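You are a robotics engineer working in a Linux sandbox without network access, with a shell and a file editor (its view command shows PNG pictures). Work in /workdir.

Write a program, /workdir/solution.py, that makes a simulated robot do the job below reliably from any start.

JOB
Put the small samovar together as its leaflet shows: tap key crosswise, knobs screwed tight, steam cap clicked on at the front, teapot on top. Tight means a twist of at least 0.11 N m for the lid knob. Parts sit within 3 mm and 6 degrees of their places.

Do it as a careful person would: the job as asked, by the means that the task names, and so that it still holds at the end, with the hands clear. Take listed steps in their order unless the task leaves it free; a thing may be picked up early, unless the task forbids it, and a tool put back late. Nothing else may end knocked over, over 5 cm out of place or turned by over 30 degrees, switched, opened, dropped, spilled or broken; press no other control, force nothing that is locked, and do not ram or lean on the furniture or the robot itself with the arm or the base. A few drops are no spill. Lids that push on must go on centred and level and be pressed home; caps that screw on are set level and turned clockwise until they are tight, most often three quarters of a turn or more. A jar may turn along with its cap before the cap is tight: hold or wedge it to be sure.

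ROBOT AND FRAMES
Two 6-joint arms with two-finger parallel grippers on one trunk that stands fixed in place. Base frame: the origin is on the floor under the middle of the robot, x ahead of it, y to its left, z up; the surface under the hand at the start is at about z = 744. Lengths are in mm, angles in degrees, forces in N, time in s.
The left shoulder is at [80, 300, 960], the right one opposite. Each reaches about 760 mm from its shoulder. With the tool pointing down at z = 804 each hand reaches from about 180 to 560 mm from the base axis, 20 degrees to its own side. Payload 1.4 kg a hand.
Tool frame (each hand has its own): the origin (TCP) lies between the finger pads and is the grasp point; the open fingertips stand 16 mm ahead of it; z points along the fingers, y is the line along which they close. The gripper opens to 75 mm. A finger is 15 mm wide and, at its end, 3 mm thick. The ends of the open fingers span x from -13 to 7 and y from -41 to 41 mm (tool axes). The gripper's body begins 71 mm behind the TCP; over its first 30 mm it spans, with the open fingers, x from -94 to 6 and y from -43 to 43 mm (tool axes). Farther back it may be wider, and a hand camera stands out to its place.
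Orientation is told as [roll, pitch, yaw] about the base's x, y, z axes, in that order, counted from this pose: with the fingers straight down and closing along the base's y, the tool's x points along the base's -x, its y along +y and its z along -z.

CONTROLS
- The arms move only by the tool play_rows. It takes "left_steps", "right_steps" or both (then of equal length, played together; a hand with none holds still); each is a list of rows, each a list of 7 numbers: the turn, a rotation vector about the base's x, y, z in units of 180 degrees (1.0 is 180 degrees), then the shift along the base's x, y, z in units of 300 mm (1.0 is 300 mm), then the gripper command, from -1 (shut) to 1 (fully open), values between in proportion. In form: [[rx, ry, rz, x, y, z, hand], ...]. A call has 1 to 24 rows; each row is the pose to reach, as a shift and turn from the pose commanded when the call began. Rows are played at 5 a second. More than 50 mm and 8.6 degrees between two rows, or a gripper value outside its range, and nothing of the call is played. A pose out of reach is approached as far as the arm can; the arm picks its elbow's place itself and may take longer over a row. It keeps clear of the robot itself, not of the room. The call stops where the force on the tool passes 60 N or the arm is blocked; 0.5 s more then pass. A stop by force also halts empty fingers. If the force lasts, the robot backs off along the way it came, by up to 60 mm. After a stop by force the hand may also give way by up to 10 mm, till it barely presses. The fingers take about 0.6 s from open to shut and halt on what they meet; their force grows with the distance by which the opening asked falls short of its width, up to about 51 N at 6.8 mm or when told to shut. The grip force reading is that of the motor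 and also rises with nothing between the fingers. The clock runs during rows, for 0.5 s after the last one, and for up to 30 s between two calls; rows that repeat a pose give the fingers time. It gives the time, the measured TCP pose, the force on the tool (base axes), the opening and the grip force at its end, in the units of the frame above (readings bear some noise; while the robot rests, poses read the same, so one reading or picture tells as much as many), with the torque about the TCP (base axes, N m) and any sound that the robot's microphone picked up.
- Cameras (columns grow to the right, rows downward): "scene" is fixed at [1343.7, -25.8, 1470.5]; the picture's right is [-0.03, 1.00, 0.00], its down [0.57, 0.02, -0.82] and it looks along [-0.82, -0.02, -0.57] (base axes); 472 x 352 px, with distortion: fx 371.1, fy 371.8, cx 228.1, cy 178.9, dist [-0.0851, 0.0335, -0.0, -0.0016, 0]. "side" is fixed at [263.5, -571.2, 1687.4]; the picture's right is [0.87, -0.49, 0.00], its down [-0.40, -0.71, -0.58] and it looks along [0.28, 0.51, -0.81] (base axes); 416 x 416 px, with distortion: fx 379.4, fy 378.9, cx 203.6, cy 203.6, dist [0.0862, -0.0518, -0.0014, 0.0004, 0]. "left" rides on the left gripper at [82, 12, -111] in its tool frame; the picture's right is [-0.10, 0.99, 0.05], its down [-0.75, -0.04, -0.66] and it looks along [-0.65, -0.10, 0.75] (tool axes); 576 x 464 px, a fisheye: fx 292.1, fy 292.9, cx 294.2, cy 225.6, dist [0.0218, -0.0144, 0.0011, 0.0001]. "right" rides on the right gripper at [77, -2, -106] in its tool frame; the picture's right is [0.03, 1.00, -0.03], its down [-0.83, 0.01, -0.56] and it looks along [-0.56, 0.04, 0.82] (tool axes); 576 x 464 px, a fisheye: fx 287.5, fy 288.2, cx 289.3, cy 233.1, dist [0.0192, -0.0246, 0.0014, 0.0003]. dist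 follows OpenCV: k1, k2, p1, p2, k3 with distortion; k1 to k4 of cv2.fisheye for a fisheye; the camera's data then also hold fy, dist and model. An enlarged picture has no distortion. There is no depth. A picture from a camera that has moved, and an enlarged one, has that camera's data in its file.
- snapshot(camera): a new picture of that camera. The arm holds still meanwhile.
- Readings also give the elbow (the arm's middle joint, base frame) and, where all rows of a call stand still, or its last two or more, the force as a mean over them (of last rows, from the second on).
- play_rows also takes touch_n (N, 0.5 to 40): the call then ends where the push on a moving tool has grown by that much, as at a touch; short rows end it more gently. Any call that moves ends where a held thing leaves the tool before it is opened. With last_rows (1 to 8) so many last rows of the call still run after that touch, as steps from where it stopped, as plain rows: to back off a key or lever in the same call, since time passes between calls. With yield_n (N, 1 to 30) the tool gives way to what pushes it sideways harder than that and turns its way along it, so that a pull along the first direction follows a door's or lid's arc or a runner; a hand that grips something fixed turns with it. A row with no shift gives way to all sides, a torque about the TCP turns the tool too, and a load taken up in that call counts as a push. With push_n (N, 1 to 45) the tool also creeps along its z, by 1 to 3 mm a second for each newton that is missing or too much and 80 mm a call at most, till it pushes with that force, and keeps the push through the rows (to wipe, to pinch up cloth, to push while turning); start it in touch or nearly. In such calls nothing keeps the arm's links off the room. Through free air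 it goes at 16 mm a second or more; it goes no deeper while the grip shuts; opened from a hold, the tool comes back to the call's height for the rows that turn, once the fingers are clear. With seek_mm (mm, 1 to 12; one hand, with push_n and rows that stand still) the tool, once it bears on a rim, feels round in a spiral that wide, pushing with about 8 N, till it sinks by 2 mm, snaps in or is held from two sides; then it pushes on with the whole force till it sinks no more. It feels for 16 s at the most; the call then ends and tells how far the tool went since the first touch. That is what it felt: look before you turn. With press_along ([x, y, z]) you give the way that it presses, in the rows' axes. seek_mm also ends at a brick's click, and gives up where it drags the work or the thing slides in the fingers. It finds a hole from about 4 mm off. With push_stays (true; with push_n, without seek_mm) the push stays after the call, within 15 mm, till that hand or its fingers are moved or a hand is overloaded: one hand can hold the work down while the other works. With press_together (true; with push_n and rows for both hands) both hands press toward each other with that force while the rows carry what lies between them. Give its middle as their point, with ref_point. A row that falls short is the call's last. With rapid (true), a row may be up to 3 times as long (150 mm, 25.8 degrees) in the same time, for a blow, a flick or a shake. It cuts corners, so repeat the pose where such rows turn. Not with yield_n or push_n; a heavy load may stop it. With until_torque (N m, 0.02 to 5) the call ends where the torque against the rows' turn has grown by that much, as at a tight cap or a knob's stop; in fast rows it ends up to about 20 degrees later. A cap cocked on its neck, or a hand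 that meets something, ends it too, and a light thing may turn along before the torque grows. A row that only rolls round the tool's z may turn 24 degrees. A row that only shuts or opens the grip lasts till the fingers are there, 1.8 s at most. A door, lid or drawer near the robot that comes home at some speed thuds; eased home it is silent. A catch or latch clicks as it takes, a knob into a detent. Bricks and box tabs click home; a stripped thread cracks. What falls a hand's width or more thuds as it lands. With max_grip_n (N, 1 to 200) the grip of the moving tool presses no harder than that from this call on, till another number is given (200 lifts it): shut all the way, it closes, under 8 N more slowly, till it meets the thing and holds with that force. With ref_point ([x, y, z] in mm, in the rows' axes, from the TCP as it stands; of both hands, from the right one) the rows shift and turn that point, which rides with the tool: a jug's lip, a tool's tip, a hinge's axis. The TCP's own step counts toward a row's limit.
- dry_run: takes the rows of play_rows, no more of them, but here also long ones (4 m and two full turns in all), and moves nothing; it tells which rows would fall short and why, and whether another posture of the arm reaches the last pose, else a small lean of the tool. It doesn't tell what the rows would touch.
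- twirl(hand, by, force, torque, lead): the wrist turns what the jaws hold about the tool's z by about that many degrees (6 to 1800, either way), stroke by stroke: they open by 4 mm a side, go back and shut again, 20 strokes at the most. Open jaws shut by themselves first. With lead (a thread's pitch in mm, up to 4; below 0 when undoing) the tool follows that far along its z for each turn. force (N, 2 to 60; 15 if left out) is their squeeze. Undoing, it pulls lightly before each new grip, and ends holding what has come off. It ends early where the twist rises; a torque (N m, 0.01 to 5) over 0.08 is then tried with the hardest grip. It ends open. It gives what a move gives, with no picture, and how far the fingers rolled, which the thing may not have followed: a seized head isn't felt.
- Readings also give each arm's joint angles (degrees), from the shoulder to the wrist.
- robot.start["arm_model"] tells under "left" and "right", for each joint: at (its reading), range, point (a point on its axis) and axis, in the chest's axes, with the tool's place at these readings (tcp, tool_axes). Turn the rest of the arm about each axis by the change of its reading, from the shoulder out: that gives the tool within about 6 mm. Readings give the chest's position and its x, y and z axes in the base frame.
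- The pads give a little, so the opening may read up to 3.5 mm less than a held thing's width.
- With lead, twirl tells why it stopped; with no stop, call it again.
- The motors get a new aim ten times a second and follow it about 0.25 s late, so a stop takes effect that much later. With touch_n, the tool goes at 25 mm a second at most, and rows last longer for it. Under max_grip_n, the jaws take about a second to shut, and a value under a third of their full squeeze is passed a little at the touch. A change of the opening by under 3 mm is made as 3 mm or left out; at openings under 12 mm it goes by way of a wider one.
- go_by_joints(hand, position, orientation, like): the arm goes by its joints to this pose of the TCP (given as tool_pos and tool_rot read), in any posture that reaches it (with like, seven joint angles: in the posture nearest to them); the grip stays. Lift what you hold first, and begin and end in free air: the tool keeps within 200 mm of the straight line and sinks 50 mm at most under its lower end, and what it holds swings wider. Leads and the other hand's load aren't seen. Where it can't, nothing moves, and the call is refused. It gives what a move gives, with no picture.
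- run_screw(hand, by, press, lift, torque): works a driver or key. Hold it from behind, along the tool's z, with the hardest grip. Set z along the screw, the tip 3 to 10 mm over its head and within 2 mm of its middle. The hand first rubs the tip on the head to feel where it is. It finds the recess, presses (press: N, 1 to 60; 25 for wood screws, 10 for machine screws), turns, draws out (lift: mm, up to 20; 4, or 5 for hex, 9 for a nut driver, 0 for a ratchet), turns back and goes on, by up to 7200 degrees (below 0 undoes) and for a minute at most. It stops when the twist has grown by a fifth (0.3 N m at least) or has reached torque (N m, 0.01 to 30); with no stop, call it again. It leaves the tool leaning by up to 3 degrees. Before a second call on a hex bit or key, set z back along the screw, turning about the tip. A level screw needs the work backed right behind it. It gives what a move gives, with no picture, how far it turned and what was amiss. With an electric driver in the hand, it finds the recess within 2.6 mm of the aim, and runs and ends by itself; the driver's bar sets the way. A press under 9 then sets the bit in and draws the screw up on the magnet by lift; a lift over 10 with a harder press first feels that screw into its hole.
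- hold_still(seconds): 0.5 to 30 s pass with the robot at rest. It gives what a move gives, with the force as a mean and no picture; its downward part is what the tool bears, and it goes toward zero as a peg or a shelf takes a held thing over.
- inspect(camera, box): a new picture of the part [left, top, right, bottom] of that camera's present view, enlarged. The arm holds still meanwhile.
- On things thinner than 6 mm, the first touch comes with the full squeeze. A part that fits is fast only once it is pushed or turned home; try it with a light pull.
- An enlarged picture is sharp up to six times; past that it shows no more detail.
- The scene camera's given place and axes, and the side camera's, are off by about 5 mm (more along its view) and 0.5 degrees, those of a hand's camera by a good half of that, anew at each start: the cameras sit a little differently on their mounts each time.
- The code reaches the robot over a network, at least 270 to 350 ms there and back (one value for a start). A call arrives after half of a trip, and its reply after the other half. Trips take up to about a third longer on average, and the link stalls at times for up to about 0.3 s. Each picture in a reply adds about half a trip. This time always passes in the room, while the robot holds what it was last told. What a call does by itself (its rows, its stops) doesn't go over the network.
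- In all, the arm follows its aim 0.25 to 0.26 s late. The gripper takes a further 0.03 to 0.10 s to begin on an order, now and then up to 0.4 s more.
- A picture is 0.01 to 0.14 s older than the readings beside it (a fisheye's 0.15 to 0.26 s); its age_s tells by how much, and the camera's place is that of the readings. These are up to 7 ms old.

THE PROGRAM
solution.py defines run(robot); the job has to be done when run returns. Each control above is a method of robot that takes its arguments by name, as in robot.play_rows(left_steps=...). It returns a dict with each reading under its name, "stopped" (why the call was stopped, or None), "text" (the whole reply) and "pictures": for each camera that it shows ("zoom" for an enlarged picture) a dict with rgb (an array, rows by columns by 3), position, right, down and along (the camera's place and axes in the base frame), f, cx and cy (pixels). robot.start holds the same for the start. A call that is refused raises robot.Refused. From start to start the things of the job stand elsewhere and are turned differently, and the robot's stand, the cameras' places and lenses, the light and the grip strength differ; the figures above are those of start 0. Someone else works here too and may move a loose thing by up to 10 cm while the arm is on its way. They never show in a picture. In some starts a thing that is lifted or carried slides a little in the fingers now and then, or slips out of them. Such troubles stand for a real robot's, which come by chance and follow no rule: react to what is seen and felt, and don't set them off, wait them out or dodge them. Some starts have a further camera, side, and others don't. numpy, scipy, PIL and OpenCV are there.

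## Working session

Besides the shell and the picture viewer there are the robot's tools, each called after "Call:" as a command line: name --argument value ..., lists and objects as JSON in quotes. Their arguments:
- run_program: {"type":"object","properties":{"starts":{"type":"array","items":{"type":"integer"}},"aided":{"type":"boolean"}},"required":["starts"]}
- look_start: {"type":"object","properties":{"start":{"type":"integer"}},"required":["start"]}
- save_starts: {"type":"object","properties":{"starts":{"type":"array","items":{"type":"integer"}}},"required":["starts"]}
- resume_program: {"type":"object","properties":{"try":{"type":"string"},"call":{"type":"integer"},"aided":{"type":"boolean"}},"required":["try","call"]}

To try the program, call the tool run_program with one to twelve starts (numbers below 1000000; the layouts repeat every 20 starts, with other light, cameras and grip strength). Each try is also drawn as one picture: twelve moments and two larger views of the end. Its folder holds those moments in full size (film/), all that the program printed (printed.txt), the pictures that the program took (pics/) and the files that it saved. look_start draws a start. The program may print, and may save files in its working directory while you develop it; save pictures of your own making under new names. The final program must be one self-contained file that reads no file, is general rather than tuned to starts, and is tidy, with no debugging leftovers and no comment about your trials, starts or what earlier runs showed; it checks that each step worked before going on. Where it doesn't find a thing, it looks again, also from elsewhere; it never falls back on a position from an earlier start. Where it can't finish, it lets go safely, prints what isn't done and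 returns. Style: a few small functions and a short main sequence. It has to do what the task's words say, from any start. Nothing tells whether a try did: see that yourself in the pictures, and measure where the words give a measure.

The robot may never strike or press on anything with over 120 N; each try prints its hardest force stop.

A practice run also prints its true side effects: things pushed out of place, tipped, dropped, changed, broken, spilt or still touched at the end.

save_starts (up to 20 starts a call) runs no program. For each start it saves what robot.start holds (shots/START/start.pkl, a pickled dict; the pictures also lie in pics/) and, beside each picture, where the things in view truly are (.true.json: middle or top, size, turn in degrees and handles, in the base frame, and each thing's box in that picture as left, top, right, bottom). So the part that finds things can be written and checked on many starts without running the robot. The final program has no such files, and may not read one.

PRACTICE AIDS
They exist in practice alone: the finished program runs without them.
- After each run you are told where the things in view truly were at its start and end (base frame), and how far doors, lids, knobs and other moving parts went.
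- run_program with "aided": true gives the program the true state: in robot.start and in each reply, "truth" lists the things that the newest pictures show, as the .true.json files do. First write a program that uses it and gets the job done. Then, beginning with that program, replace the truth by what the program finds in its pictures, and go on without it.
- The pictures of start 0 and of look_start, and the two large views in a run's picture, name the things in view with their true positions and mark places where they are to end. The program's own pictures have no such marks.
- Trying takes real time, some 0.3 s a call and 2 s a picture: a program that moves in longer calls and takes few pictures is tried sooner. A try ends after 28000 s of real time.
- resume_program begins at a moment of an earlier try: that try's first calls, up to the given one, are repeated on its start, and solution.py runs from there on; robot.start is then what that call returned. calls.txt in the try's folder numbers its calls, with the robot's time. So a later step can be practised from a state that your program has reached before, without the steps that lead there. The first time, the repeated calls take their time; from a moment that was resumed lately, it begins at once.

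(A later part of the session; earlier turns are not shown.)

```bash
cd /workdir; cat src/e_world.py src/f_plan.py
```

```text
# ---------------------------------------------------------------- things and where they are

BOARD_TOP, LID_TOP = 9.0, 13.0
FAIR, GOOD = 0.25, 0.42  # matches of an outline
TINTS = {"brass": lambda r, g, b: b < 0.62 * r,
         "dark": lambda r, g, b: np.clip((0.8 - np.maximum(r, b)) / 0.35, 0, 1) * (b > 0.5 * r) * (b < 1.35 * r + 0.06),
         "white": lambda r, g, b: (g > 0.45) & (b > 0.55 * r) & (b < 1.3 * r),
         "blue": lambda r, g, b: (b > 1.1 * r + 0.05) & (b > g)}


class Grip:
    """A way to take a thing: at some height and way out from its axis, where it has some width, from some turns about
    the axis. cost tells how far the grip is shunned, seat_cost how much more so at the seat."""

    def __init__(self, height, width, turns=range(0, 360, 10), out=0.0, cost=0.0, seat_cost=0.0, when_upright=True):
        self.point, self.width, self.turns = (out, 0, height), width, turns
        self.cost, self.seat_cost, self.when_upright = cost, seat_cost, when_upright


class Thing:
    """A thing on the table.

    period: the turn after which it looks the same, 0 if it is round; tilts: the ways it may lie; home: where to look
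    first; parent and seat: its place in the finished samovar; depth: how far it sinks into that place.
    """

    def __init__(self, name, shape, tint, period=0, tilts=(0,), home=None, grips=(), parent=None, seat=None, depth=0.0):
        self.name, self.shape, self.tint, self.period, self.tilts, self.home = name, shape, tint, period, tilts, home
        self.grips, self.parent, self.seat, self.depth = grips, parent, seat, depth
        self.pose, self.sure, self.seated, self.tight, self.done = None, False, False, False, False
        self.last_near, self.not_at, self.failures, self.turned = [], [], 0, 0
        self.squeeze, self.weight = 30.0, 0.15  # N
        self.fair = FAIR  # the least match by which a hand's camera knows it on the table
        self.disturbs = []  # the parts that are checked again once this one is in place
        self.rest = 0.0  # how far over its seat it is let go
        self.fastens, self.loose_fit, self.turn_tolerance, self.shift_tolerance = False, False, 3.5, np.inf
        self.pad_depths, self.viewing_lean, self.tilts_after_fall = (9, 13) if len(tilts) > 1 else (9,), 50, tilts
        self.skews = {0: 0}  # the turns with which it may be set into its seat, to be straightened there, and their costs

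    @property
    def centre(self):
        return apply(self.pose, self.shape.centre)

    @property
    def goal(self):
        return self.parent.pose @ self.seat

    def lose(self, place):
        """Notes that it has gone missing near a place."""
        self.pose, self.seated, self.sure, self.turned, self.last_near = None, False, False, 0, [place]

    def slip(self, place):
        """Notes that it has fallen from a place. Over its seat, it may have dropped into it."""
        self.lose(place)
        self.tilts = self.tilts_after_fall
        if norm((place - self.goal[:3, 3])[:2]) < 12:
            self.pose, self.seated = self.goal, True

    def unspun(self, T, before):
        """A new pose; if the thing is round, without a turn about its axis from the pose before."""
        return T if self.period else pose(swing(before[:3, 2], T[:3, 2]) @ before[:3, :3], T[:3, 3])

    def resting(self, tilt, turn, place):
        """Its pose when it lies on a surface with its middle over a place."""
        R = rot(turn * UP) @ rot([tilt, 0, 0])
        middle = R @ self.shape.core.centre
        return pose(R, place - np.r_[middle[:2], (self.shape.corners @ R[2]).min() * (tilt > 0)])


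class Bench:
    """The robot, the table's height and all things on the table."""

    def __init__(self, robot):
        self.robot, self.level, self.rng = robot, 744.0, np.random.default_rng(0)
        self.sounds = []
        self.arms = [Arm(robot, hand, self.sounds) for hand in HANDS]
        self.fixed = {name: Lens(data) for name, data in robot.start["pictures"].items() if name not in HANDS}
        self.views = {}
        handles = [Grip(136, width, turns, out) for width, turns in ((14.2, (90, 270)), (49.8, (0, 180))) for out in (-98.2, 98.2)]
        self.body = Thing("samovar", BODY, "brass", 360, grips=handles)
        left, right = self.boards = [Thing("lid board", RING_BOARD, "blue", 360), Thing("teapot board", BOARD, "blue", 180)]
        flats = range(15, 360, 30)
        key_grips = [Grip(43, 6, (0, 180)), Grip(43, 33, (90, 270)),
                     *[Grip(11, 11.8, (turn, turn + 180), when_upright=False) for turn in range(60, 121, 15)]]
        pot_grips = [Grip(33, 7.4, [180], 57), Grip(33, 7.4, [0], 57, 1, 25), Grip(58.5, 47, flats, 0, 5, 9)]
        self.key = Thing("tap key", KEY, "brass", 180, (0, 100, 118), left, key_grips, self.body, shift(0, -102.1, 66), 20)
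        self.lid = Thing("lid", LID, "brass", 360, (0,), left, [Grip(24, 49, flats)], self.body, shift(z=146.3), 53)
        self.knobs = [Thing(f"lid knob {k + 1}", KNOB, "dark", 0, (0, 90), left, [Grip(24, 22.6)],
                            self.lid, shift(x, 0, LID_TOP), 10) for k, x in enumerate((-52.6, 52.6))]
        self.cap = Thing("steam cap", CAP, "brass", 0, (0, 90), right, [Grip(11, 18.7)], self.lid, shift(0, -48, LID_TOP), 8)
        self.crown = Thing("crown", CROWN, "brass", 0, (0,), right, [Grip(32, 72), Grip(8, 49.4, when_upright=False)],
                           self.lid, shift(z=30.5), 23)
        self.pot = Thing("teapot", POT, "white", 360, (0,), right, pot_grips, self.lid, shift(z=61.5), 7)
        self.pot_lid = Thing("teapot lid", POT_LID, "white", 0, (0, 127), right, [Grip(24.5, 14.8)], self.pot, shift(z=53.5), 7)
        for small, rest in zip((*self.knobs, self.cap), (3.0, 3.0, 1.7)):
            small.fastens, small.squeeze, small.rest, small.fair = True, 200.0, rest, 0.33
        for loose in (self.crown, self.pot, self.pot_lid):
            loose.loose_fit, loose.rest = True, 1.5
        self.lid.weight, self.crown.weight, self.pot.weight = 1.7, 0.5, 0.9
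        self.lid.turn_tolerance, self.crown.shift_tolerance, self.pot.shift_tolerance = 2.2, 1.8, 1.8
        for skew in (30, 60, 90, -60, -30):
            self.key.skews[skew], self.pot.skews[skew], self.pot.skews[-skew] = 12, 3 + abs(skew) / 30, 3 + abs(skew) / 30
        self.key.viewing_lean, self.lid.viewing_lean, self.pot.viewing_lean = 130, 60, 45
        self.crown.tilts_after_fall, self.pot.tilts_after_fall = (0, 68, 180), (0, 63, 90, 125, 180)
        self.knobs[1].disturbs, self.cap.disturbs, self.pot_lid.disturbs = [self.lid], [self.lid], [self.pot, self.key]
        self.parts = [self.key, self.lid, *self.knobs, self.cap, self.crown, self.pot, self.pot_lid]

    @property
    def clicked(self):
        """Whether the steam cap was heard to snap on, and not to pop off again."""
        return self.sounds[-1:] == ["snap"]

    def other(self, arm):
        return self.arms[arm is self.arms[0]]

    def holder(self, thing):
        return next((arm for arm in self.arms if arm.held is thing), None)

    def standing(self, but=()):
        """The things whose places are known and that no hand holds."""
        return [t for t in (self.body, *self.boards, *self.parts)
                if t.pose is not None and t not in but and not self.holder(t)]

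    def obstacles(self, but=(), with_boards=True):
        """Shapes and poses of the things that the arms keep clear of."""
        found = [(t.shape, t.pose) for t in self.standing(but) if with_boards or t not in self.boards]
        found += [(t.shape, t.goal) for t in self.parts if t.pose is None and t.last_near]
        if not with_boards and self.boards[0].pose is not None:
            found.append((RING, self.boards[0].pose))
        return found

    def free_places(self, thing, count=5):
        """Points near a thing, on or between the boards, that are far from all other things and from the boards' edges."""
        grid = np.r_[thing.centre[:2], self.level] + [(x, y, 0) for x in range(-180, 181, 15) for y in range(-180, 181, 15)]
        grid[:, 2] = [self.floor(p) for p in grid]
        rim = max(thing.shape.core.radius, 36) * np.r_[np.eye(2, 3), -np.eye(2, 3)]
        flat = [all(self.floor(p + step) == p[2] for step in rim) for p in grid]
        table = ConvexHull(np.vstack([apply(t.pose, t.shape.core.corners)[:, :2] for t in self.standing(self.parts)])).equations
        inside = (grid[:, :2] @ table[:, :2].T + table[:, 2]).max(1) < -30
        grid = grid[np.array(flat) & inside & (abs(grid[:, 0] - 420) < 130)]
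        low, high = (np.min([shape.distance(apply(inv(T), grid + height * UP), reach)
                             for shape, T in self.obstacles([thing], with_boards=False)], 0)
                     for height, reach in ((15, 60), (130, 110)))
        merit, places = low + 0.7 * high - 0.15 * norm(grid - thing.centre, axis=1), []
        for point in grid[np.argsort(-merit)]:
            if len(places) < count and all(norm(point - p) > 45 for p in places):
                places.append(point)
        return places

    def floor(self, point):
        """The height of the board, the table or the samovar's lid under a point."""
        if self.lid.done and point[2] > self.lid.pose[2, 3] and norm((point - self.lid.centre)[:2]) < 70:
            return self.lid.pose[2, 3] + LID_TOP
        on_board = any((abs(apply(inv(b.pose), [*point[:2], self.level])[:2]) < [105, 135]).all()
                       for b in self.boards if b.pose is not None)
        return self.level + BOARD_TOP * on_board

    def ledges(self, thing):
        """The middle of the samovar's lid, if a thing has gone missing over it."""
        return [apply(self.lid.pose, LID_TOP * UP) for place in thing.last_near if self.floor(place) > self.level + BOARD_TOP]

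    def on_board(self, point):
        """The point under or over this one at the boards' height."""
        return np.r_[point[:2], self.level + BOARD_TOP]

    def grounded(self, thing, T, eye):
        """A pose moved along the line of sight till the thing rests on what is under it."""
        line = apply(T, thing.shape.centre) - eye
        drop = self.floor(eye + line) - apply(T, thing.shape.corners)[:, 2].min()
        return shift(*(line * drop / line[2])) @ T if thing.parent else T

    def update(self, thing, T):
        """Notes a thing's new pose; the parts that sit on it go along."""
        for part in self.parts:
            if part.seated and part.parent is thing:
                self.update(part, T @ inv(thing.pose) @ part.pose)
        thing.pose = T

    def stack(self, thing):
        """The other things that make up the samovar, if this one is part of it."""
        members = [self.body] + [part for part in self.parts if part.seated]
        return [t for t in self.standing([thing]) if t in members and thing in members]

    def figure(self, thing):
        """The shape of a thing with the parts that are fast on it, hidden in part by the rest of the samovar."""
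        plain, marks, bulk = list(thing.shape.plain), list(thing.shape.marked), []
        for other in self.stack(thing):
            solids = [Placed(solid, inv(thing.pose) @ other.pose) for solid in other.shape.solids]
            shown = (other.done or other.tight) and other.parent is thing is self.lid
            (bulk if not shown else plain if other is self.crown else marks).extend(solids)
        shape = Shape(*plain, marks=marks, bulk=bulk)
        for whole, own in ((shape, thing.shape), (shape.core, thing.shape.core)):
            whole.centre, whole.radius = own.centre, own.radius
        return shape

    def blocked(self, picture, thing):
        """The picture, told which loose things may hide this one."""
        view = copy.copy(picture)
        view.blockers = picture.blockers + [(a.held.shape, a.pose @ a.hold) for a in self.arms if a.held not in (None, thing)]
        view.riders = len(view.blockers)
        view.blockers += [(t.shape, t.pose) for t in self.standing([thing, *self.boards, *self.stack(thing)])]
        view.blockers += [(fingers(round(arm.opening)), arm.pose) for arm in self.arms if arm.claim]
        return view


# ---------------------------------------------------------------- planning

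LEANS = np.r_[-130:-70:10, -70:80:5, 80:131:10]
PLAY = 14.0
HANDY = np.array([430.0, 0.0])  # where both hands reach the samovar well
FREE_THREAD = 1050  # degrees by which a knob runs down its stud before it may come tight
TRUNK = Shape(box((-130, 165), (-420, 420), (875, 920)), box((-130, 150), (-120, 120), (600, 880)),
              rod((0, 0, 900), (0, 0, 1500), 45), *[rod((60, y, 900), (60, y, 1020), 55) for y in (-300, 300)])


@lru_cache(None)
def hand_balls(opening):
    """Rows of (x, y, z, radius) that cover the hand, with a margin that grows away from the fingertips."""
    balls = [(-44, 0, z, 35) for z in (-100, -133, -166)] + [(x, 5, -122, 12) for x in (0, 25, 50, 70)] + [(88, 5, -116, 21)]
    balls += [(x, y * max(27, opening / 2 + 5), -69, 19) for x in (-78, -44, -10) for y in (-1, -0.33, 0.33, 1)]
    for z, back, thick, count in [(14, -7, 3, 3), (8, -12, 4, 3), (0, -19, 5, 4), (-13, -30, 7, 4), (-28, -47, 12, 4),
                                  (-46, -80, 19, 5)]:
        balls += [(x, side * (opening + thick) / 2, z, thick / 2)
                  for x in np.linspace(back + thick / 2, 5.5 - thick / 2, count) for side in (-1, 1)]
    balls = np.array(balls, float)
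    balls[:, 3] += 0.03 * norm(balls[:, :3], axis=1)
    return balls


def distance_of(points, radii, obstacles):
    """For each row of balls: how far the nearest one is from the obstacles, up to 30 mm."""
    result = np.full(points.shape[:2], 30.0)
    for shape, T in obstacles:
        near = np.nonzero(norm(points - apply(T, shape.centre), axis=2) < shape.radius + 30 + radii)
        if len(near[0]):
            distance = shape.distance(apply(inv(T), points[near]), 75) - radii[near[1]]
            result[near] = np.minimum(result[near], distance)
    return result.min(1)


def arm_balls(arm, poses, opening, load=None):
    """For each tool pose the middles of the balls that cover an arm and its load, and the balls' radii."""
    balls = hand_balls(round(opening))
    if load:
        balls = np.vstack([balls, np.c_[apply(arm.hold, load.shape.balls[:, :3]), load.shape.balls[:, 3]]])
    hand = balls[:, :3] @ poses[:, :3, :3].transpose(0, 2, 1) + poses[:, None, :3, 3]
    _, places, axes = posture(arm.base, poses)
    links = [[0.75, 0.25, 0], [0.5, 0.5, 0], [0.25, 0.75, 0], [0, 1, 0], [0, 0.5, 0.5]] @ places
    motor = places[:, 2:] - [[35], [66]] * axes[:, None, :, 1]
    return np.concatenate([hand, links, motor], 1), np.r_[balls[:, 3], np.full(6, 42.0), 45]


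def room_taken(arm, poses):
    """An arm at some tool poses, as an obstacle for the other arm."""
    points, radii = arm_balls(arm, np.array(poses), arm.opening)
    return Balls(points, radii + 10), np.eye(4)


def clearance(bench, arm, poses, opening, obstacles, load=None):
    """For each tool pose: how far an arm and its load keep from the obstacles and the robot, and how far from the table."""
    holding = [room_taken(other, other.claim) for other in bench.arms if other.claim and other is not arm]
    points, radii = arm_balls(arm, poses, opening, load)
    return np.c_[distance_of(points, radii, [*obstacles, *holding, (TRUNK, shift(*arm.offset))]),
                 (points[..., 2] - radii).min(1) - bench.level]


def route(bench, arm, goal):
    """A clear path from the tool to a goal, through poses drawn at random where the straight way is barred."""
    other, rng = bench.other(arm), bench.rng
    obstacles = bench.obstacles() + [room_taken(other, [other.pose])]
    if arm.held is bench.key and not bench.lid.seated:
        obstacles.append((Shape(rod((0, 0, 100), (0, 0, 500), 50)), bench.body.pose))

    def apart(poses, T):
        cosine = ((poses[..., :3, :3] * T[:3, :3]).sum((-1, -2)) - 1) / 2
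        return np.hypot(norm(poses[..., :3, 3] - T[:3, 3], axis=-1), 120 * np.arccos(np.clip(cosine, -1, 1)))

    def margins(poses):
        return np.c_[clearance(bench, arm, poses, arm.opening, obstacles, arm.held), posture(arm.base, poses)[0]]

    def free(poses, care):
        near_ends = [m - 1.5 + care * apart(poses, T)[:, None] * [0.12, 0.25, 0.02] for m, T in zip(at_ends, ends)]
        return (margins(poses) >= np.minimum(np.minimum(*near_ends), care * np.array([18, 75, 4]))).all(1)

    def drawn():
        T, spread = straight[int(np.clip(rng.uniform(-0.3, 1.3), 0, 0.999) * len(straight))], rng.uniform(15, 110)
        at = T[:3, 3] + spread * (rng.normal(size=3) + 0.7 * UP)
        if rng.random() < 0.3:
            return aimed(heading(at - arm.base) + rng.normal(0, 25), rng.uniform(10, 70), at)
        return pose(T[:3, :3] @ rot([0, rng.normal(0, 0.2 * spread), 0]), at)

    ends = np.array([arm.pose, goal])
    at_ends, straight = margins(ends), glide(ends, arm.base)
    if free(straight, 1).all():
        return straight
    for count, care in ((150, 1), (500, 1), (500, 0.4)):
        nodes = np.array([drawn() for _ in range(count)])
        nodes = np.concatenate([ends, nodes[free(nodes, care)]])
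        to_go, queue, reached = apart(nodes, goal), [(0.0, 0.0, 0, [])], set()
        for _ in range(5 * count):
            while queue and queue[0][2] in reached:
                heapq.heappop(queue)
            if not queue:
                break
            _, length, k, before = heapq.heappop(queue)
            if before and not free(glide(nodes[[before[-1], k]], arm.base, 12, 5), care).all():
                continue
            if k == 1:
                return glide(nodes[before + [k]], arm.base)
            reached.add(k)
            for i, step in enumerate(apart(nodes, nodes[k])):
                heapq.heappush(queue, (length + step + 1.3 * to_go[i], length + step, i, before + [k]))
    raise Trouble("no clear way for the arm")


@lru_cache(None)
def grasps(thing):
    """A table of the kinds of grasp, and for each kind the tool's poses in the thing's frame."""
    kinds, poses, count = [], [], max(len(grip.turns) for grip in thing.grips)
    for grip, depth, lean in itertools.product(thing.grips, thing.pad_depths, LEANS):
        cost = grip.cost + min(((lean - 25) / 40) ** 2, 4) + (depth - thing.pad_depths[0]) / 3
        kinds.append((grip.width, lean, cost, grip.seat_cost + (max(lean - thing.viewing_lean, 0) / 10) ** 2, grip.when_upright))
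        poses.append([aimed(turn, lean, grip.point) @ shift(1.5, 0, -depth) for turn in np.resize(grip.turns, count)])
    middle = thing.shape.core.centre  # lying, it may also be taken by its two ends
    for side, extra in itertools.product((-90, 90), range(0, 360 // count, 15)):
        kinds.append((2 * middle[2], 90, 4, 0, False))
        poses.append([spin(turn + extra) @ pose(rot([side, 0, 0]) @ DOWN, middle) @ shift(1.5, 0, -10)
                      for turn in range(0, 360, 360 // count)])
    return np.rec.fromrecords(kinds, names="width, lean, cost, seat_cost, when_upright"), np.array(poses)


def backed_off(T, width, distance):
    """Tool poses drawn back from a grasp: sideways where the thing leaves the fingers no play, else up and back."""
    way = UP - T[..., :3, 2] if width + PLAY / 2 < WIDE_OPEN else 0.5 * UP + unit(T[..., :3, 0] * [1, 1, 0])
    T = T.copy()
    T[..., :3, 3] += distance * unit(way)
    return T


def vantage(T, width):
    """The tool poses from which a hand looks at a thing before and after a grasp."""
    return raised(backed_off(T, width, 55), 15)


def awkwardness(bench, arm, thing, T, tools, width, rise):
    """How awkward it is to come to a thing at pose T, or to raise it from there, with each of some tool poses."""
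    stops = np.stack([tools, backed_off(tools, width, 22), vantage(tools, width), raised(tools, rise)], 1)
    room = posture(arm.base, stops)[0].min(1)
    floor = min(apply(T, thing.shape.corners)[:, 2].min(), bench.level + BOARD_TOP) - bench.level
    opening, cost = min(width + PLAY, WIDE_OPEN), np.full(len(tools), np.inf)
    usable = np.flatnonzero((room > 3) & (abs(tools[:, 2, 1]) < 0.6))
    usable = usable[clearance(bench, arm, tools[usable], opening, [])[:, 1] > floor - 1]
    if len(usable):
        others = bench.obstacles([thing])
        near = clearance(bench, arm, tools[usable], opening, others + [(thing.shape, T)]) - [0, floor - 2]
        usable, near = usable[near.min(1) > -4], near.min(1)[near.min(1) > -4]
        far = clearance(bench, arm, stops[usable, 1:].reshape(-1, 4, 4), opening, others)[:, 0].reshape(-1, 3)
        clear = np.minimum(near, (far - [1, 6, 1]).min(1))
        sideways = wrap(heading(tools[usable, :3, 1].T) - 90 - heading(T[:3, 3] - arm.base))
        cost[usable] = (np.maximum(20 - room[usable], 0) / 11) ** 2 + (np.maximum(5 - clear, 0) / 3) ** 2 + (sideways / 90) ** 2
        spot, eyes = apply(T, (thing.depth + 3) * UP), (tools[usable] @ arm.mount)[:, None, :3, 3]
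        sight = spot + np.linspace(0.2, 0.8, 9)[:, None] * (eyes - spot)
        cost[usable] += np.clip((8 - distance_of(sight, np.zeros(9), others)) / 4, 0, 4)
    return cost


def grasp_costs(bench, thing, T, rise):
    """The awkwardness of each grasp of a thing at pose T, by arm, kind and turn."""
    kinds, poses = grasps(thing)
    costs = np.full((2, *poses.shape[:2]), np.inf)
    widths = set(kinds.width[kinds.when_upright | (T[2, 2] < 0.98)])
    for (k, arm), width in itertools.product([(k, arm) for k, arm in enumerate(bench.arms) if not arm.claim], widths):
        tools = T @ poses[kinds.width == width]
        cost = awkwardness(bench, arm, thing, T, tools.reshape(-1, 4, 4), width, rise)
        costs[k, kinds.width == width] = cost.reshape(tools.shape[:2])
    return costs


class Move:
    """One carrying of a thing: the arm, its grasp and the grasp's width, and the stopover it leads to, if any."""

    def __init__(self, bench, thing, taking, leaving, stopover=None):
        kinds, poses = grasps(thing)
        costs = taking + (leaving if thing.period == 360 else leaving.min(2, keepdims=True)) + kinds.cost[:, None]
        costs = costs + thing.failures * np.random.default_rng(thing.failures).uniform(0, 2, (2, len(kinds), 1))
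        arm, kind, turn = np.unravel_index(costs.argmin(), costs.shape)
        self.cost, self.arm, self.grasp, self.width = costs.min(), bench.arms[arm], poses[kind, turn], kinds.width[kind]
        self.lean, self.stopover = kinds.lean[kind], stopover


def stopovers(bench, thing):
    """Poses in which a thing may be set down for a new grasp."""
    standing, balls = thing.pose[2, 2] > 0.98, thing.shape.balls
    middle = apply(thing.pose, thing.shape.core.centre)
    places = bench.free_places(thing)
    if standing and thing.period == 360:
        places = [np.r_[middle[:2], bench.floor(middle)], *places[:min(thing.failures, 3)]]
    poses = [thing.resting(0, turn, place) for place in places for turn in range(0, thing.period or 1, 30)]
    if not standing:
        poses += [thing.resting(tilt, turn, place) for tilt in thing.tilts[1:2] for place in places[:3] for turn in range(0, 360, 30)]
    others = bench.obstacles([thing], with_boards=False)
    return [T for T in poses if distance_of(apply(T, balls[:, :3])[None], balls[:, 3], others)[0] > 3]


def plan(bench, thing):
    """The next move of a part: to its seat, or to the first of up to two stopovers if no one grasp suits both ends."""
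    def cheapest(costs, stops):
        moves = [Move(bench, thing, costs, there + onward + 3, T) for T, there, onward in stops]
        return min([Move(bench, thing, costs, at_seat)] + moves, key=lambda move: move.cost)

    taking = grasp_costs(bench, thing, thing.pose, 30)
    at_seat = np.min([grasp_costs(bench, thing, thing.goal @ spin(skew), thing.depth + 25) + cost
                      for skew, cost in thing.skews.items()], 0) + grasps(thing)[0].seat_cost[:, None]
    best = cheapest(taking, [])
    if best.cost > 7:
        stops = [(T, grasp_costs(bench, thing, T, 30), np.inf) for T in stopovers(bench, thing)]
        for _ in range(2):
            stops = [(T, there, cheapest(there, [s for s in stops if s[2] < 40]).cost) for T, there, _ in stops]
        best = cheapest(taking, stops)
    return best


def placing(bench, arm, goal, rise, skews):
    """The cost and the pose, of all that look like a goal or are skewed from it, in which the held thing is best set down."""
    goals = np.array([[goal @ spin(skew + turn) for turn in range(0, 360, arm.held.period or 5)] for skew in skews])
    costs = [awkwardness(bench, arm, arm.held, alike[0], alike @ inv(arm.hold), arm.width, rise) + cost
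             for cost, alike in zip(skews.values(), goals)]
    return np.min(costs), goals.reshape(-1, 4, 4)[np.argmin(costs)]


def seating(bench, arm):
    return placing(bench, arm, arm.held.goal, arm.held.depth + 25, arm.held.skews)


def plan_turn(bench, thing, turn=0):
    """The grasp by which a seated part is best turned a little."""
    costs = np.maximum(*(grasp_costs(bench, thing, thing.pose @ spin(angle), 0) for angle in (0, turn)))
    return Move(bench, thing, costs, np.zeros_like(costs))


def plan_sweep(bench, key):
    """The grasp that would take the key by its faces if it stood crosswise, opened wide enough for it as it stands."""
    kinds, (thin, wide) = grasps(key)[0], (grip.width for grip in key.grips[:2])
    costs = grasp_costs(bench, key, key.goal, 0) + 99 * ((kinds.width > thin) | (kinds.lean < 25))[:, None]
    move = Move(bench, key, costs, np.zeros_like(costs))
    move.grasp, move.width = spin(gap(key.pose, key.goal)[5]) @ move.grasp, wide
    return move


def steadying(bench, thing, force):
    """A push on a part that points into the samovar's foot, so that it keeps the samovar from sliding and tipping."""
    return force * unit(0.3 * (bench.body.pose[:3, 3] - thing.centre) - 130 * UP)


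def plan_strokes(bench, knob):
    """The grasp from which a knob is best turned clockwise, with the angle of a stroke. The last strokes are short."""
    last, moves = knob.turned >= FREE_THREAD, []
    costs = grasp_costs(bench, knob, knob.pose, 0)
    for sweep in (40, 60, 90, 120, 150):
        ahead = [np.roll(costs, k, 2) for k in range(sweep // 10 + 1 + last)]
        along = 0.7 * costs + np.mean(ahead, 0) + 0.3 * np.max(ahead, 0) + (100 if last else 360) / sweep
        moves.append(Move(bench, knob, along, np.zeros_like(costs)))
        moves[-1].sweep = sweep
    return min(moves, key=lambda move: move.cost)


def plan_press(bench, cap):
    """The grasp in which the cap is best pressed hard: one in which the joints give way little."""
    costs = grasp_costs(bench, cap, cap.pose, 0)
    for k, kind, turn in np.argwhere(costs < 30):
        base, tool = bench.arms[k].base, cap.pose @ grasps(cap)[1][kind, turn]
        angles = yielding(base, tool, cap.centre, steadying(bench, cap, 40))
        room = posture(base, bent(base, tool, angles - bench.arms[k].slack))[0]
        costs[k, kind, turn] += (norm(angles) / 10) ** 2 + max(8 - room, 0)
    return Move(bench, cap, costs, np.zeros_like(costs))


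def plan_hold(bench, body, part, planner):
    """The grasp of a handle of the samovar that leaves the other hand the best moves at a part and at the lid."""
    (kinds, poses), costs = grasps(body), grasp_costs(bench, body, body.pose, 0)
    groups = 4 * np.arange(2)[:, None, None] + 2 * (poses[..., 0, 3] > 0) + (kinds.lean[:, None] > 70)
    moves = [Move(bench, body, costs, np.where(groups == k, 0, np.inf)) for k in range(8)]
    for move in moves:
        move.arm.claim = [body.pose @ move.grasp, vantage(body.pose @ move.grasp, move.width)]
        move.cost += planner(bench, part).cost + min(plan_turn(bench, bench.lid).cost, 60) / 4 if move.cost < 20 else np.inf
        move.arm.claim = []
    return min(moves, key=lambda move: move.cost)


def plan_drag(bench, body):
    """The move that slides the samovar a short way over free table, toward where both hands reach it."""
    goals = np.array([shift(*(rot(turn * UP) @ [40, 0, 0])) @ body.pose for turn in range(0, 360, 15)])
    room = distance_of(np.array([apply(T, BODY.balls[:, :3]) for T in goals]), BODY.balls[:, 3],
                       bench.obstacles([body, *bench.stack(body)]))
    goal = goals[(norm(goals[:, :2, 3] - HANDY, axis=1) - 5 * np.minimum(room, 15)).argmin()]
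    return Move(bench, body, grasp_costs(bench, body, body.pose, 0), grasp_costs(bench, body, goal, 0), goal)
```

```bash
cd /workdir; cat src/h_steps.py
```

```text
# ---------------------------------------------------------------- handling

TIGHT = 0.11  # N m


def parking(arm):
    return aimed(65 * arm.side, 25, [230, 630 * arm.side, 1060])


def make_way(arm):
    """Takes an arm from its starting pose up and out of the cameras' view."""
    up = aimed(heading(arm.pose[:3, 3] - arm.base), 25, [*arm.pose[:2, 3], 1060])
    arm.follow(glide([arm.pose, up, aimed(30 * arm.side, 25, [370, 480 * arm.side, 1060]), parking(arm)], arm.base), 45)


def travel(bench, arm, goal):
    """Takes a hand to a goal by a clear way."""
    arm.follow(route(bench, arm, goal), 40)


def parked(arm):
    return norm(gap(arm.pose, parking(arm))[:3]) < 60


def park(bench, arm):
    if not parked(arm):
        travel(bench, arm, parking(arm))


def overlook(bench, arm, turn):
    """Takes a hand to where its camera has the whole samovar in view."""
    base = bench.body.pose[:3, 3]
    bearing = heading(base - arm.base) + turn
    tools = np.array([aimed(bearing, 35, base + rot(bearing * UP) @ [-back, 0, 290]) for back in range(120, 400, 10)])
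    travel(bench, arm, tools[np.minimum(posture(arm.base, tools)[0], 6).argmax()])


def get_bearings(bench, arm):
    """Learns an arm's errors from two looks at the samovar, before it goes near anything."""
    for turn in (25, -20):
        overlook(bench, arm, turn)
        if arm.finger_match < 0.33:
            arm.find_fingers()
        if see(bench, arm, bench.body, 45, 85 if bench.key.done else 180).match > FAIR:
            arm.knows_errors = True


def clasp(arm, thing, tool, width):
    """Shuts the fingers on a thing, at a tool pose close by. Gives the thing's pose in the tool's frame."""
    if not arm.settle(tool, 1.0):
        raise Trouble("the fingers have met something")
    hold, arm.width = inv(arm.pose) @ thing.pose, width
    arm.set_grip(0, max_grip_n=thing.squeeze)
    if abs(arm.opening + 1.5 - width) > 3.5:
        raise Trouble(f"the fingers have missed the {thing.name}")
    return hold


def take_hold(arm, thing, tool, width):
    arm.hold = clasp(arm, thing, tool, width)
    arm.held = thing


def lookout(bench, place):
    """The arm and the tool pose that give the clearest view of a place on the table."""
    options, obstacles = [], bench.obstacles(with_boards=False)
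    for arm in bench.arms:
        tools = np.array([aimed(heading(place - arm.base) + turn, lean, place) @ shift(-18, 0, -172)
                          for turn in range(-80, 81, 20) for lean in range(-30, 51, 10)])
        sight = place + np.linspace(0.15, 0.9, 12)[:, None] * ((tools @ arm.mount)[:, None, :3, 3] - place)
        room = np.minimum(posture(arm.base, tools)[0], clearance(bench, arm, tools, WIDE_OPEN, obstacles)[:, 0] - 15)
        merit = room + 0.3 * distance_of(sight, np.zeros(12), obstacles) - 20 * tools[:, 2, 2] - norm(place - arm.base) / 50
        options += [(m, arm, tool) for m, tool in zip(merit[room > 4], tools[room > 4])]
    return max(options, key=lambda option: option[0], default=(0, None, None))[1:]


def call_up(bench, arm):
    """Gets an arm ready for work, and the other one out of its way."""
    if not bench.other(arm).claim:
        park(bench, bench.other(arm))
    if not arm.knows_errors:
        get_bearings(bench, arm)


def seek(bench, thing):
    """Looks for a missing part with the hands' cameras, in the likeliest places first."""
    hints = [*thing.last_near, thing.home.pose[:3, 3]]
    places = [np.r_[hints[0][:2] + [x, y], bench.level] for x in range(-360, 361, 120) for y in range(-600, 601, 120)]
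    places.sort(key=lambda place: min(norm((place - hint)[:2]) for hint in hints))
    places = [p for p in places if 170 < p[0] < 720 and norm((p - bench.body.pose[:3, 3])[:2]) > 45]
    for place in bench.ledges(thing) + places[:14]:
        arm, tool = lookout(bench, place)
        if arm:
            call_up(bench, arm)
            travel(bench, arm, tool)
            if find_nearby(bench, arm, thing, place, 90):
                return
    raise Trouble("it is nowhere to be seen")


def make_out(bench, arm, thing, reach):
    """Finds a thing with the camera of a hand that has come for it."""
    if thing is bench.body:
        spot(bench, arm, thing, reach, 25)
    elif thing.seated:
        misfit(bench, arm, thing, reach)
    elif see(bench, arm, thing, reach, 180).match < FAIR:
        if not any(find_nearby(bench, arm, thing, thing.centre, wider) for wider in (45, 120)):
            thing.not_at.append(thing.centre)
            thing.lose(thing.centre)
            raise Trouble("it is not where it was")
    thing.sure = True


def misfit(bench, arm, thing, reach=15.0):
    """Looks at a seated part and at what it sits on. Gives the angle by which it is turned from its place."""
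    for at_parent, at_thing in [((reach, 25), (6, 25)), ((45, 85), (35, 180))][not thing.sure:]:
        spot(bench, arm, thing.parent, *at_parent)
        if see(bench, arm, thing, *at_thing, anchor=False).match > FAIR:
            break
    else:
        if not (thing.sure or thing.done or thing.tight):
            thing.lose(thing.centre)
        thing.sure = False
        raise Trouble("it is not to be seen on its seat")
    error, fast = gap(thing.goal, thing.pose), thing.done or thing.tight or thing.fastens and thing.sure
    thing.sure = True
    if norm(error[:3]) > 6 + thing.rest * thing.fastens and not fast:
        thing.seated = False
        raise Trouble("it does not sit in its place")
    return wrap(error[5], thing.period) if thing.period else 0


def visit(bench, thing, planner):
    """Brings a hand, with open fingers, to where it sees the grasp that a planner picks. Gives the planner's move."""
    move = planner(bench, thing)
    if move.cost > 50:
        raise OutOfReach(f"no grasp of the {thing.name} is in reach")
    call_up(bench, move.arm)
    travel(bench, move.arm, vantage(thing.pose @ move.grasp, move.width))
    move.arm.set_grip(move.width + PLAY)
    return move


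def approach(bench, thing, planner):
    """Brings a hand just short of the grasp that a planner picks. Gives the planner's move."""
    for reach in (25, 15, 15, 15, 15):
        expected, move = thing.pose, visit(bench, thing, planner)
        arm = move.arm
        make_out(bench, arm, thing, reach)
        tools = np.array([thing.pose @ move.grasp])
        room = min(posture(arm.base, tools)[0][0], clearance(bench, arm, tools, arm.grip, [])[0, 0] + 6)
        if norm(gap(expected, thing.pose)) < 5 and room > 1:
            break
    else:
        raise Trouble("it does not lie still")
    travel(bench, arm, backed_off(thing.pose @ move.grasp, move.width, 26))
    arm.settle(backed_off(thing.pose @ move.grasp, move.width, 22), 2.0)
    if see(bench, arm, thing).match < FAIR:
        raise Trouble("it is not to be seen from close by")
    arm.creep(backed_off(thing.pose @ move.grasp, move.width, 20))
    return move


def pick(bench, thing):
    """Takes a part up for its next move, and gives that move."""
    move = approach(bench, thing, plan)
    take_hold(move.arm, thing, thing.pose @ move.grasp, move.width)
    thing.seated = False
    move.arm.move(raised(move.arm.pose, 32))
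    see_held(bench, move.arm, 6)
    return move


def let_go(arm):
    """Takes back any push and opens the fingers."""
    if arm.held and not arm.held.seated:
        arm.held.pose = arm.pose @ arm.hold
    arm.held, arm.claim = None, []
    arm.ease()
    arm.set_grip(arm.width + PLAY)


def release(arm):
    """Lets go and draws the hand back."""
    if arm.grip == 0:
        let_go(arm)
    arm.creep(arm.pose, backed_off(arm.pose, arm.width, 30), vantage(arm.pose, arm.width))


def set_down(bench, arm, goals):
    """Sets the held thing down at the easiest of some poses."""
    _, goal = min((placing(bench, arm, T, 30, {0: 0}) for T in goals or [arm.held.pose]), key=lambda option: option[0])
    travel(bench, arm, raised(goal, 25) @ inv(arm.hold))
    see_held(bench, arm, 6)
    arm.settle(raised(goal, 10) @ inv(arm.hold), 1.2)
    arm.lower(goal @ inv(arm.hold), 12)
    release(arm)


def line_up(bench, arm):
    """Brings the held part just over its seat. Gives the pose that it is to have there."""
    thing = arm.held
    turn = inv(thing.goal) @ seating(bench, arm)[1]

    def over(height):
        return raised(thing.goal @ turn, thing.depth + height) @ inv(arm.hold)

    travel(bench, arm, over(30))
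    for reach, turns in [(20, 30)] + 3 * [(5, 0)]:
        if see_held(bench, arm, 8).match < FAIR and see_held(bench, arm, 15).match < FAIR:
            raise Trouble("it is not to be seen between the fingers")
        spot(bench, arm, thing.parent, reach, turns, (thing.goal[:3, 3] + thing.depth * UP, 35))
        in_line = reach == 5 and norm(gap(arm.pose, over(7))[:2]) < 2.5
        arm.settle(over(7), 0.7 if in_line else 1.2)
        if in_line:
            break
    return thing.goal @ turn


def sink(arm, tool):
    """Lowers the held part till the tool is at a pose, rubbing it round where it is held up. Gives the height left."""
    left, before = arm.lower(tool), np.inf
    while 2.5 < left < before - 1.5:
        arm.rub(raised(tool, left), 2.5)
        left, before = gap(tool, arm.pose)[2], left
        if left < before - 1.5:
            left = arm.lower(tool)
    if left < 4 and not arm.held.loose_fit:
        arm.rub(tool, 0)
    return gap(tool, arm.pose)[2]


def insert(bench, arm):
    """Sets the held part into its seat, as far as it goes without force."""
    thing = arm.held
    for attempt, distance in enumerate((0, 0, 1.5, 1.5, 1.5, 2.5, 2.5, 2.5)):
        aside = shift(*(rot(137.5 * attempt * UP) @ [distance, 0, 0]))
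        goal = raised(line_up(bench, arm), thing.rest)
        left = sink(arm, aside @ goal @ inv(arm.hold))
        if left < 2.5:
            thing.pose, thing.seated = goal, True
            return
        arm.move(raised(arm.pose, max(thing.depth - thing.rest - left, 0) + 14))
    raise Trouble("it does not go into its seat")


def seat(bench, thing):
    """Takes a loose part to its seat, by way of stopovers if need be. Gives the arm that has set it there."""
    if thing.pose is None:
        seek(bench, thing)
    arm = bench.holder(thing)
    if arm and seating(bench, arm)[0] > 30:
        set_down(bench, arm, stopovers(bench, thing))
    for _ in range(4):
        if not bench.holder(thing):
            move = pick(bench, thing)
            if move.stopover is not None:
                set_down(bench, move.arm, [move.stopover])
    arm = bench.holder(thing)
    if not arm:
        raise Trouble("no grasp suits its seat")
    insert(bench, arm)
    release(arm)
    return arm


def steady(bench, part, planner):
    """Has one hand hold the samovar by a handle, for the other one to work at a part."""
    move = approach(bench, bench.body, partial(plan_hold, part=part, planner=planner))
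    tool = bench.body.pose @ move.grasp
    clasp(move.arm, bench.body, tool, move.width)
    move.arm.claim = [tool, vantage(tool, move.width)]


def draw_closer(bench):
    """Slides the samovar by a handle to where the hands reach it better."""
    move = approach(bench, bench.body, plan_drag)
    hold = clasp(move.arm, bench.body, bench.body.pose @ move.grasp, move.width)
    move.arm.creep(move.stopover @ inv(hold))
    bench.update(bench.body, move.stopover)
    release(move.arm)


def stroke(bench, arm, sweep, drift):
    """Turns the held knob clockwise and leads it back by its drift. Near the thread's end it goes in short steps and
    braces the lid against turning along. Tells whether the twist has stayed well over TIGHT."""
    knob, start = arm.held, arm.pose
    angle, excess, last = 0, 0.0, knob.turned >= FREE_THREAD
    brace, against = 1.0 * last, unit(np.cross(UP, knob.centre - bench.lid.centre))
    while angle < sweep + 12 * (excess > 0):
        step = sweep if not last else 2 if excess else 6
        path = [shift(*(-drift * a / sweep)) @ about(knob.centre, -a * UP) @ start for a in range(angle, angle + step + 1, 2)]
        arm.creep(*path, push=steadying(bench, knob, 7) + brace * against)
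        angle, knob.turned = angle + step, knob.turned + step
        brace = np.clip(brace + 0.25 * gap(arm.pose, path[-1])[:3] @ against, -2, 6)
        excess = max(excess + arm.twist - 1.5 * TIGHT, 0) * last
        if excess > 0.15:
            return True
    return False


def wind(bench, knob, end):
    """Turns a knob on its stud, stroke by stroke, till it is tight or has turned by end degrees in all. Gives the arm."""
    move = approach(bench, knob, plan_strokes)
    arm, place = move.arm, knob.centre
    while True:
        take_hold(arm, knob, knob.pose @ move.grasp, move.width)
        knob.tight = stroke(bench, arm, min(move.sweep, end - knob.turned), (knob.centre - place)[:2])
        if knob.tight or knob.turned >= end:
            release(arm)
            return arm
        let_go(arm)
        arm.follow([about(knob.centre, -a * UP) @ knob.pose @ move.grasp for a in range(move.sweep, -1, -5)], 9)
        if see(bench, arm, knob, anchor=False).match < FAIR:
            raise Trouble("it is not to be seen on its stud")


def screw_tight(bench, knob):
    """Runs a knob down its stud, then tightens it. Gives the arm."""
    if knob.turned < FREE_THREAD:
        wind(bench, knob, FREE_THREAD)
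    steady(bench, knob, plan_strokes)
    arm = wind(bench, knob, knob.turned + FREE_THREAD)
    if not knob.tight:
        knob.sure = False
        raise Trouble("it does not come tight")
    knob.pose = knob.goal
    return arm


def press_home(bench, cap):
    """Presses the steam cap onto its vent, harder and harder till it clicks. Gives the arm.

    The grip slackens along with the push, so that the fingers cannot prise the cap off again.
    """
    steady(bench, cap, plan_press)
    move = approach(bench, cap, plan_press)
    arm = move.arm
    take_hold(arm, cap, cap.pose @ move.grasp, move.width)
    tool, force = raised(arm.pose, -2), 0
    while force < 8 or not bench.clicked and force < 60 and arm.load < 46:
        force += 4
        arm.play(arm.rows([tool], 4, steadying(bench, cap, force)))
    for force in range(force - 4, -1, -4):
        arm.play(arm.rows([tool], 4, steadying(bench, cap, force)), max_grip_n=force + 4)
    release(arm)
    if not bench.clicked:
        raise Trouble("it has not clicked on")
    cap.pose = cap.goal
    return arm


def straighten(bench, thing, turn):
    """Turns a seated part about its axis. Any but the key is raised a little for that, and centred. Gives the arm."""
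    lifted = thing is not bench.key
    step = np.r_[gap(thing.pose, thing.goal)[:2] * lifted, 0, 0, 0, turn]
    move = approach(bench, thing, partial(plan_turn, turn=turn))
    arm, start = move.arm, raised(thing.pose, 1.5 * lifted)
    take_hold(arm, thing, thing.pose @ move.grasp, move.width)
    if thing.loose_fit:
        see_held(bench, arm)
    path = [moved(start, share * step) @ inv(arm.hold) for share in np.linspace(0, 1, 8)]
    arm.creep(*path)
    arm.settle(path[-1], 0.7 if thing.loose_fit else 1.0)
    bench.update(thing, moved(thing.pose, step))
    release(arm)
    return arm


def sweep_round(bench, key):
    """Turns the seated key farther than a hand can turn with it: one finger pushes a wing along. Gives the arm."""
    move = approach(bench, key, plan_sweep)
    arm, tool, wing = move.arm, key.pose @ move.grasp, key.pose[:3, 0]
    across, ahead = tool[:3, 1], np.cross(tool[:3, 1], UP)
    aside = -7.5 * across * np.sign(across @ (wing * (wing @ ahead) + 0.3 * bench.body.pose[:3, 1]))
    start = shift(*(aside - 26 * ahead)) @ tool
    arm.creep(raised(start, 20))
    arm.set_grip(25)
    arm.settle(start, 1.0)
    arm.creep(shift(*(aside + 4 * ahead)) @ tool)
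    key.pose = key.pose @ spin(gap(key.pose, key.goal)[5])
    take_hold(arm, key, tool, 6)
    release(arm)
    return arm


def check_seat(bench, arm, thing):
    """Makes sure that a part sits in its place, and sets it straight if need be."""
    leeway = 1.2 if thing.done else 1.0
    for _ in range(9):
        if thing is bench.pot:
            overlook(bench, arm, 0)
        turn = misfit(bench, arm, thing)
        if max(abs(turn) / thing.turn_tolerance, norm(gap(thing.goal, thing.pose)[:2]) / thing.shift_tolerance) < leeway:
            if not thing.loose_fit:
                bench.update(thing, thing.goal @ spin(turn))
            return
        leeway = min(leeway + 0.15 * (abs(turn) < 15), 1.45)
        far_off = thing is bench.key and abs(turn) > 45
        arm = sweep_round(bench, thing) if far_off else straighten(bench, thing, -np.clip(turn, -35, 35))
    raise Trouble("it does not sit straight")


def install(bench, thing):
    """Puts a part in its place, makes it fast and checks it."""
    arm = None if thing.seated else seat(bench, thing)
    if thing in bench.knobs and not thing.tight:
        arm = screw_tight(bench, thing)
    if thing is bench.cap and not bench.clicked:
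        arm = press_home(bench, thing)
    check_seat(bench, arm or visit(bench, thing, plan_turn).arm, thing)
    for part in thing.disturbs:
        check_seat(bench, visit(bench, part, plan_turn).arm, part)
    for arm in bench.arms:
        if arm.claim:
            release(arm)


def withdraw(bench, arm):
    """Frees a hand from what it is at, and takes it out of the way."""
    for attempt in range(4):
        with contextlib.suppress(Trouble, bench.robot.Refused):
            if parked(arm):
                return
            if attempt % 2 or arm.held and not arm.held.seated:
                arm.move(raised(arm.pose, arm.held.depth + 15 if arm.held else 40))
            elif arm.grip == 0 or clearance(bench, arm, arm.pose[None], arm.opening, bench.obstacles())[0, 0] < 12:
                release(arm)
            park(bench, arm)


def persist(bench, thing):
    """Installs a part. After any trouble the hands withdraw, and everything is looked for anew."""
    too_far = False
    while not thing.done:
        try:
            if too_far and norm(bench.body.pose[:2, 3] - HANDY) > 150:
                draw_closer(bench)
            install(bench, thing)
            thing.done = True
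        except (Trouble, bench.robot.Refused) as trouble:
            print(f"{thing.name}: {trouble}")
            thing.failures, too_far = thing.failures + 1, isinstance(trouble, OutOfReach)
            if thing.failures > 6:
                raise
            for arm in sorted(bench.arms, key=lambda arm: len(arm.claim)):
                withdraw(bench, arm)
            survey(bench)


def finish(bench):
    """Puts back what a hand still holds, takes the hands clear and tells what is not done."""
    for arm in bench.arms:
        with contextlib.suppress(Trouble, bench.robot.Refused):
            if arm.held and not arm.held.seated:
                set_down(bench, arm, stopovers(bench, arm.held))
        withdraw(bench, arm)
    missing = [thing.name for thing in bench.parts if not thing.done]
    print("Not done: " + ", ".join(missing) if missing else "The samovar is put together.")


def run(robot):
    bench = Bench(robot)
    try:
        for arm in bench.arms:
            make_way(arm)
        survey(bench)
        for thing in bench.parts:
            persist(bench, thing)
    except (Trouble, robot.Refused) as trouble:
        print(f"Giving up: {trouble}")
    finish(bench)
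```

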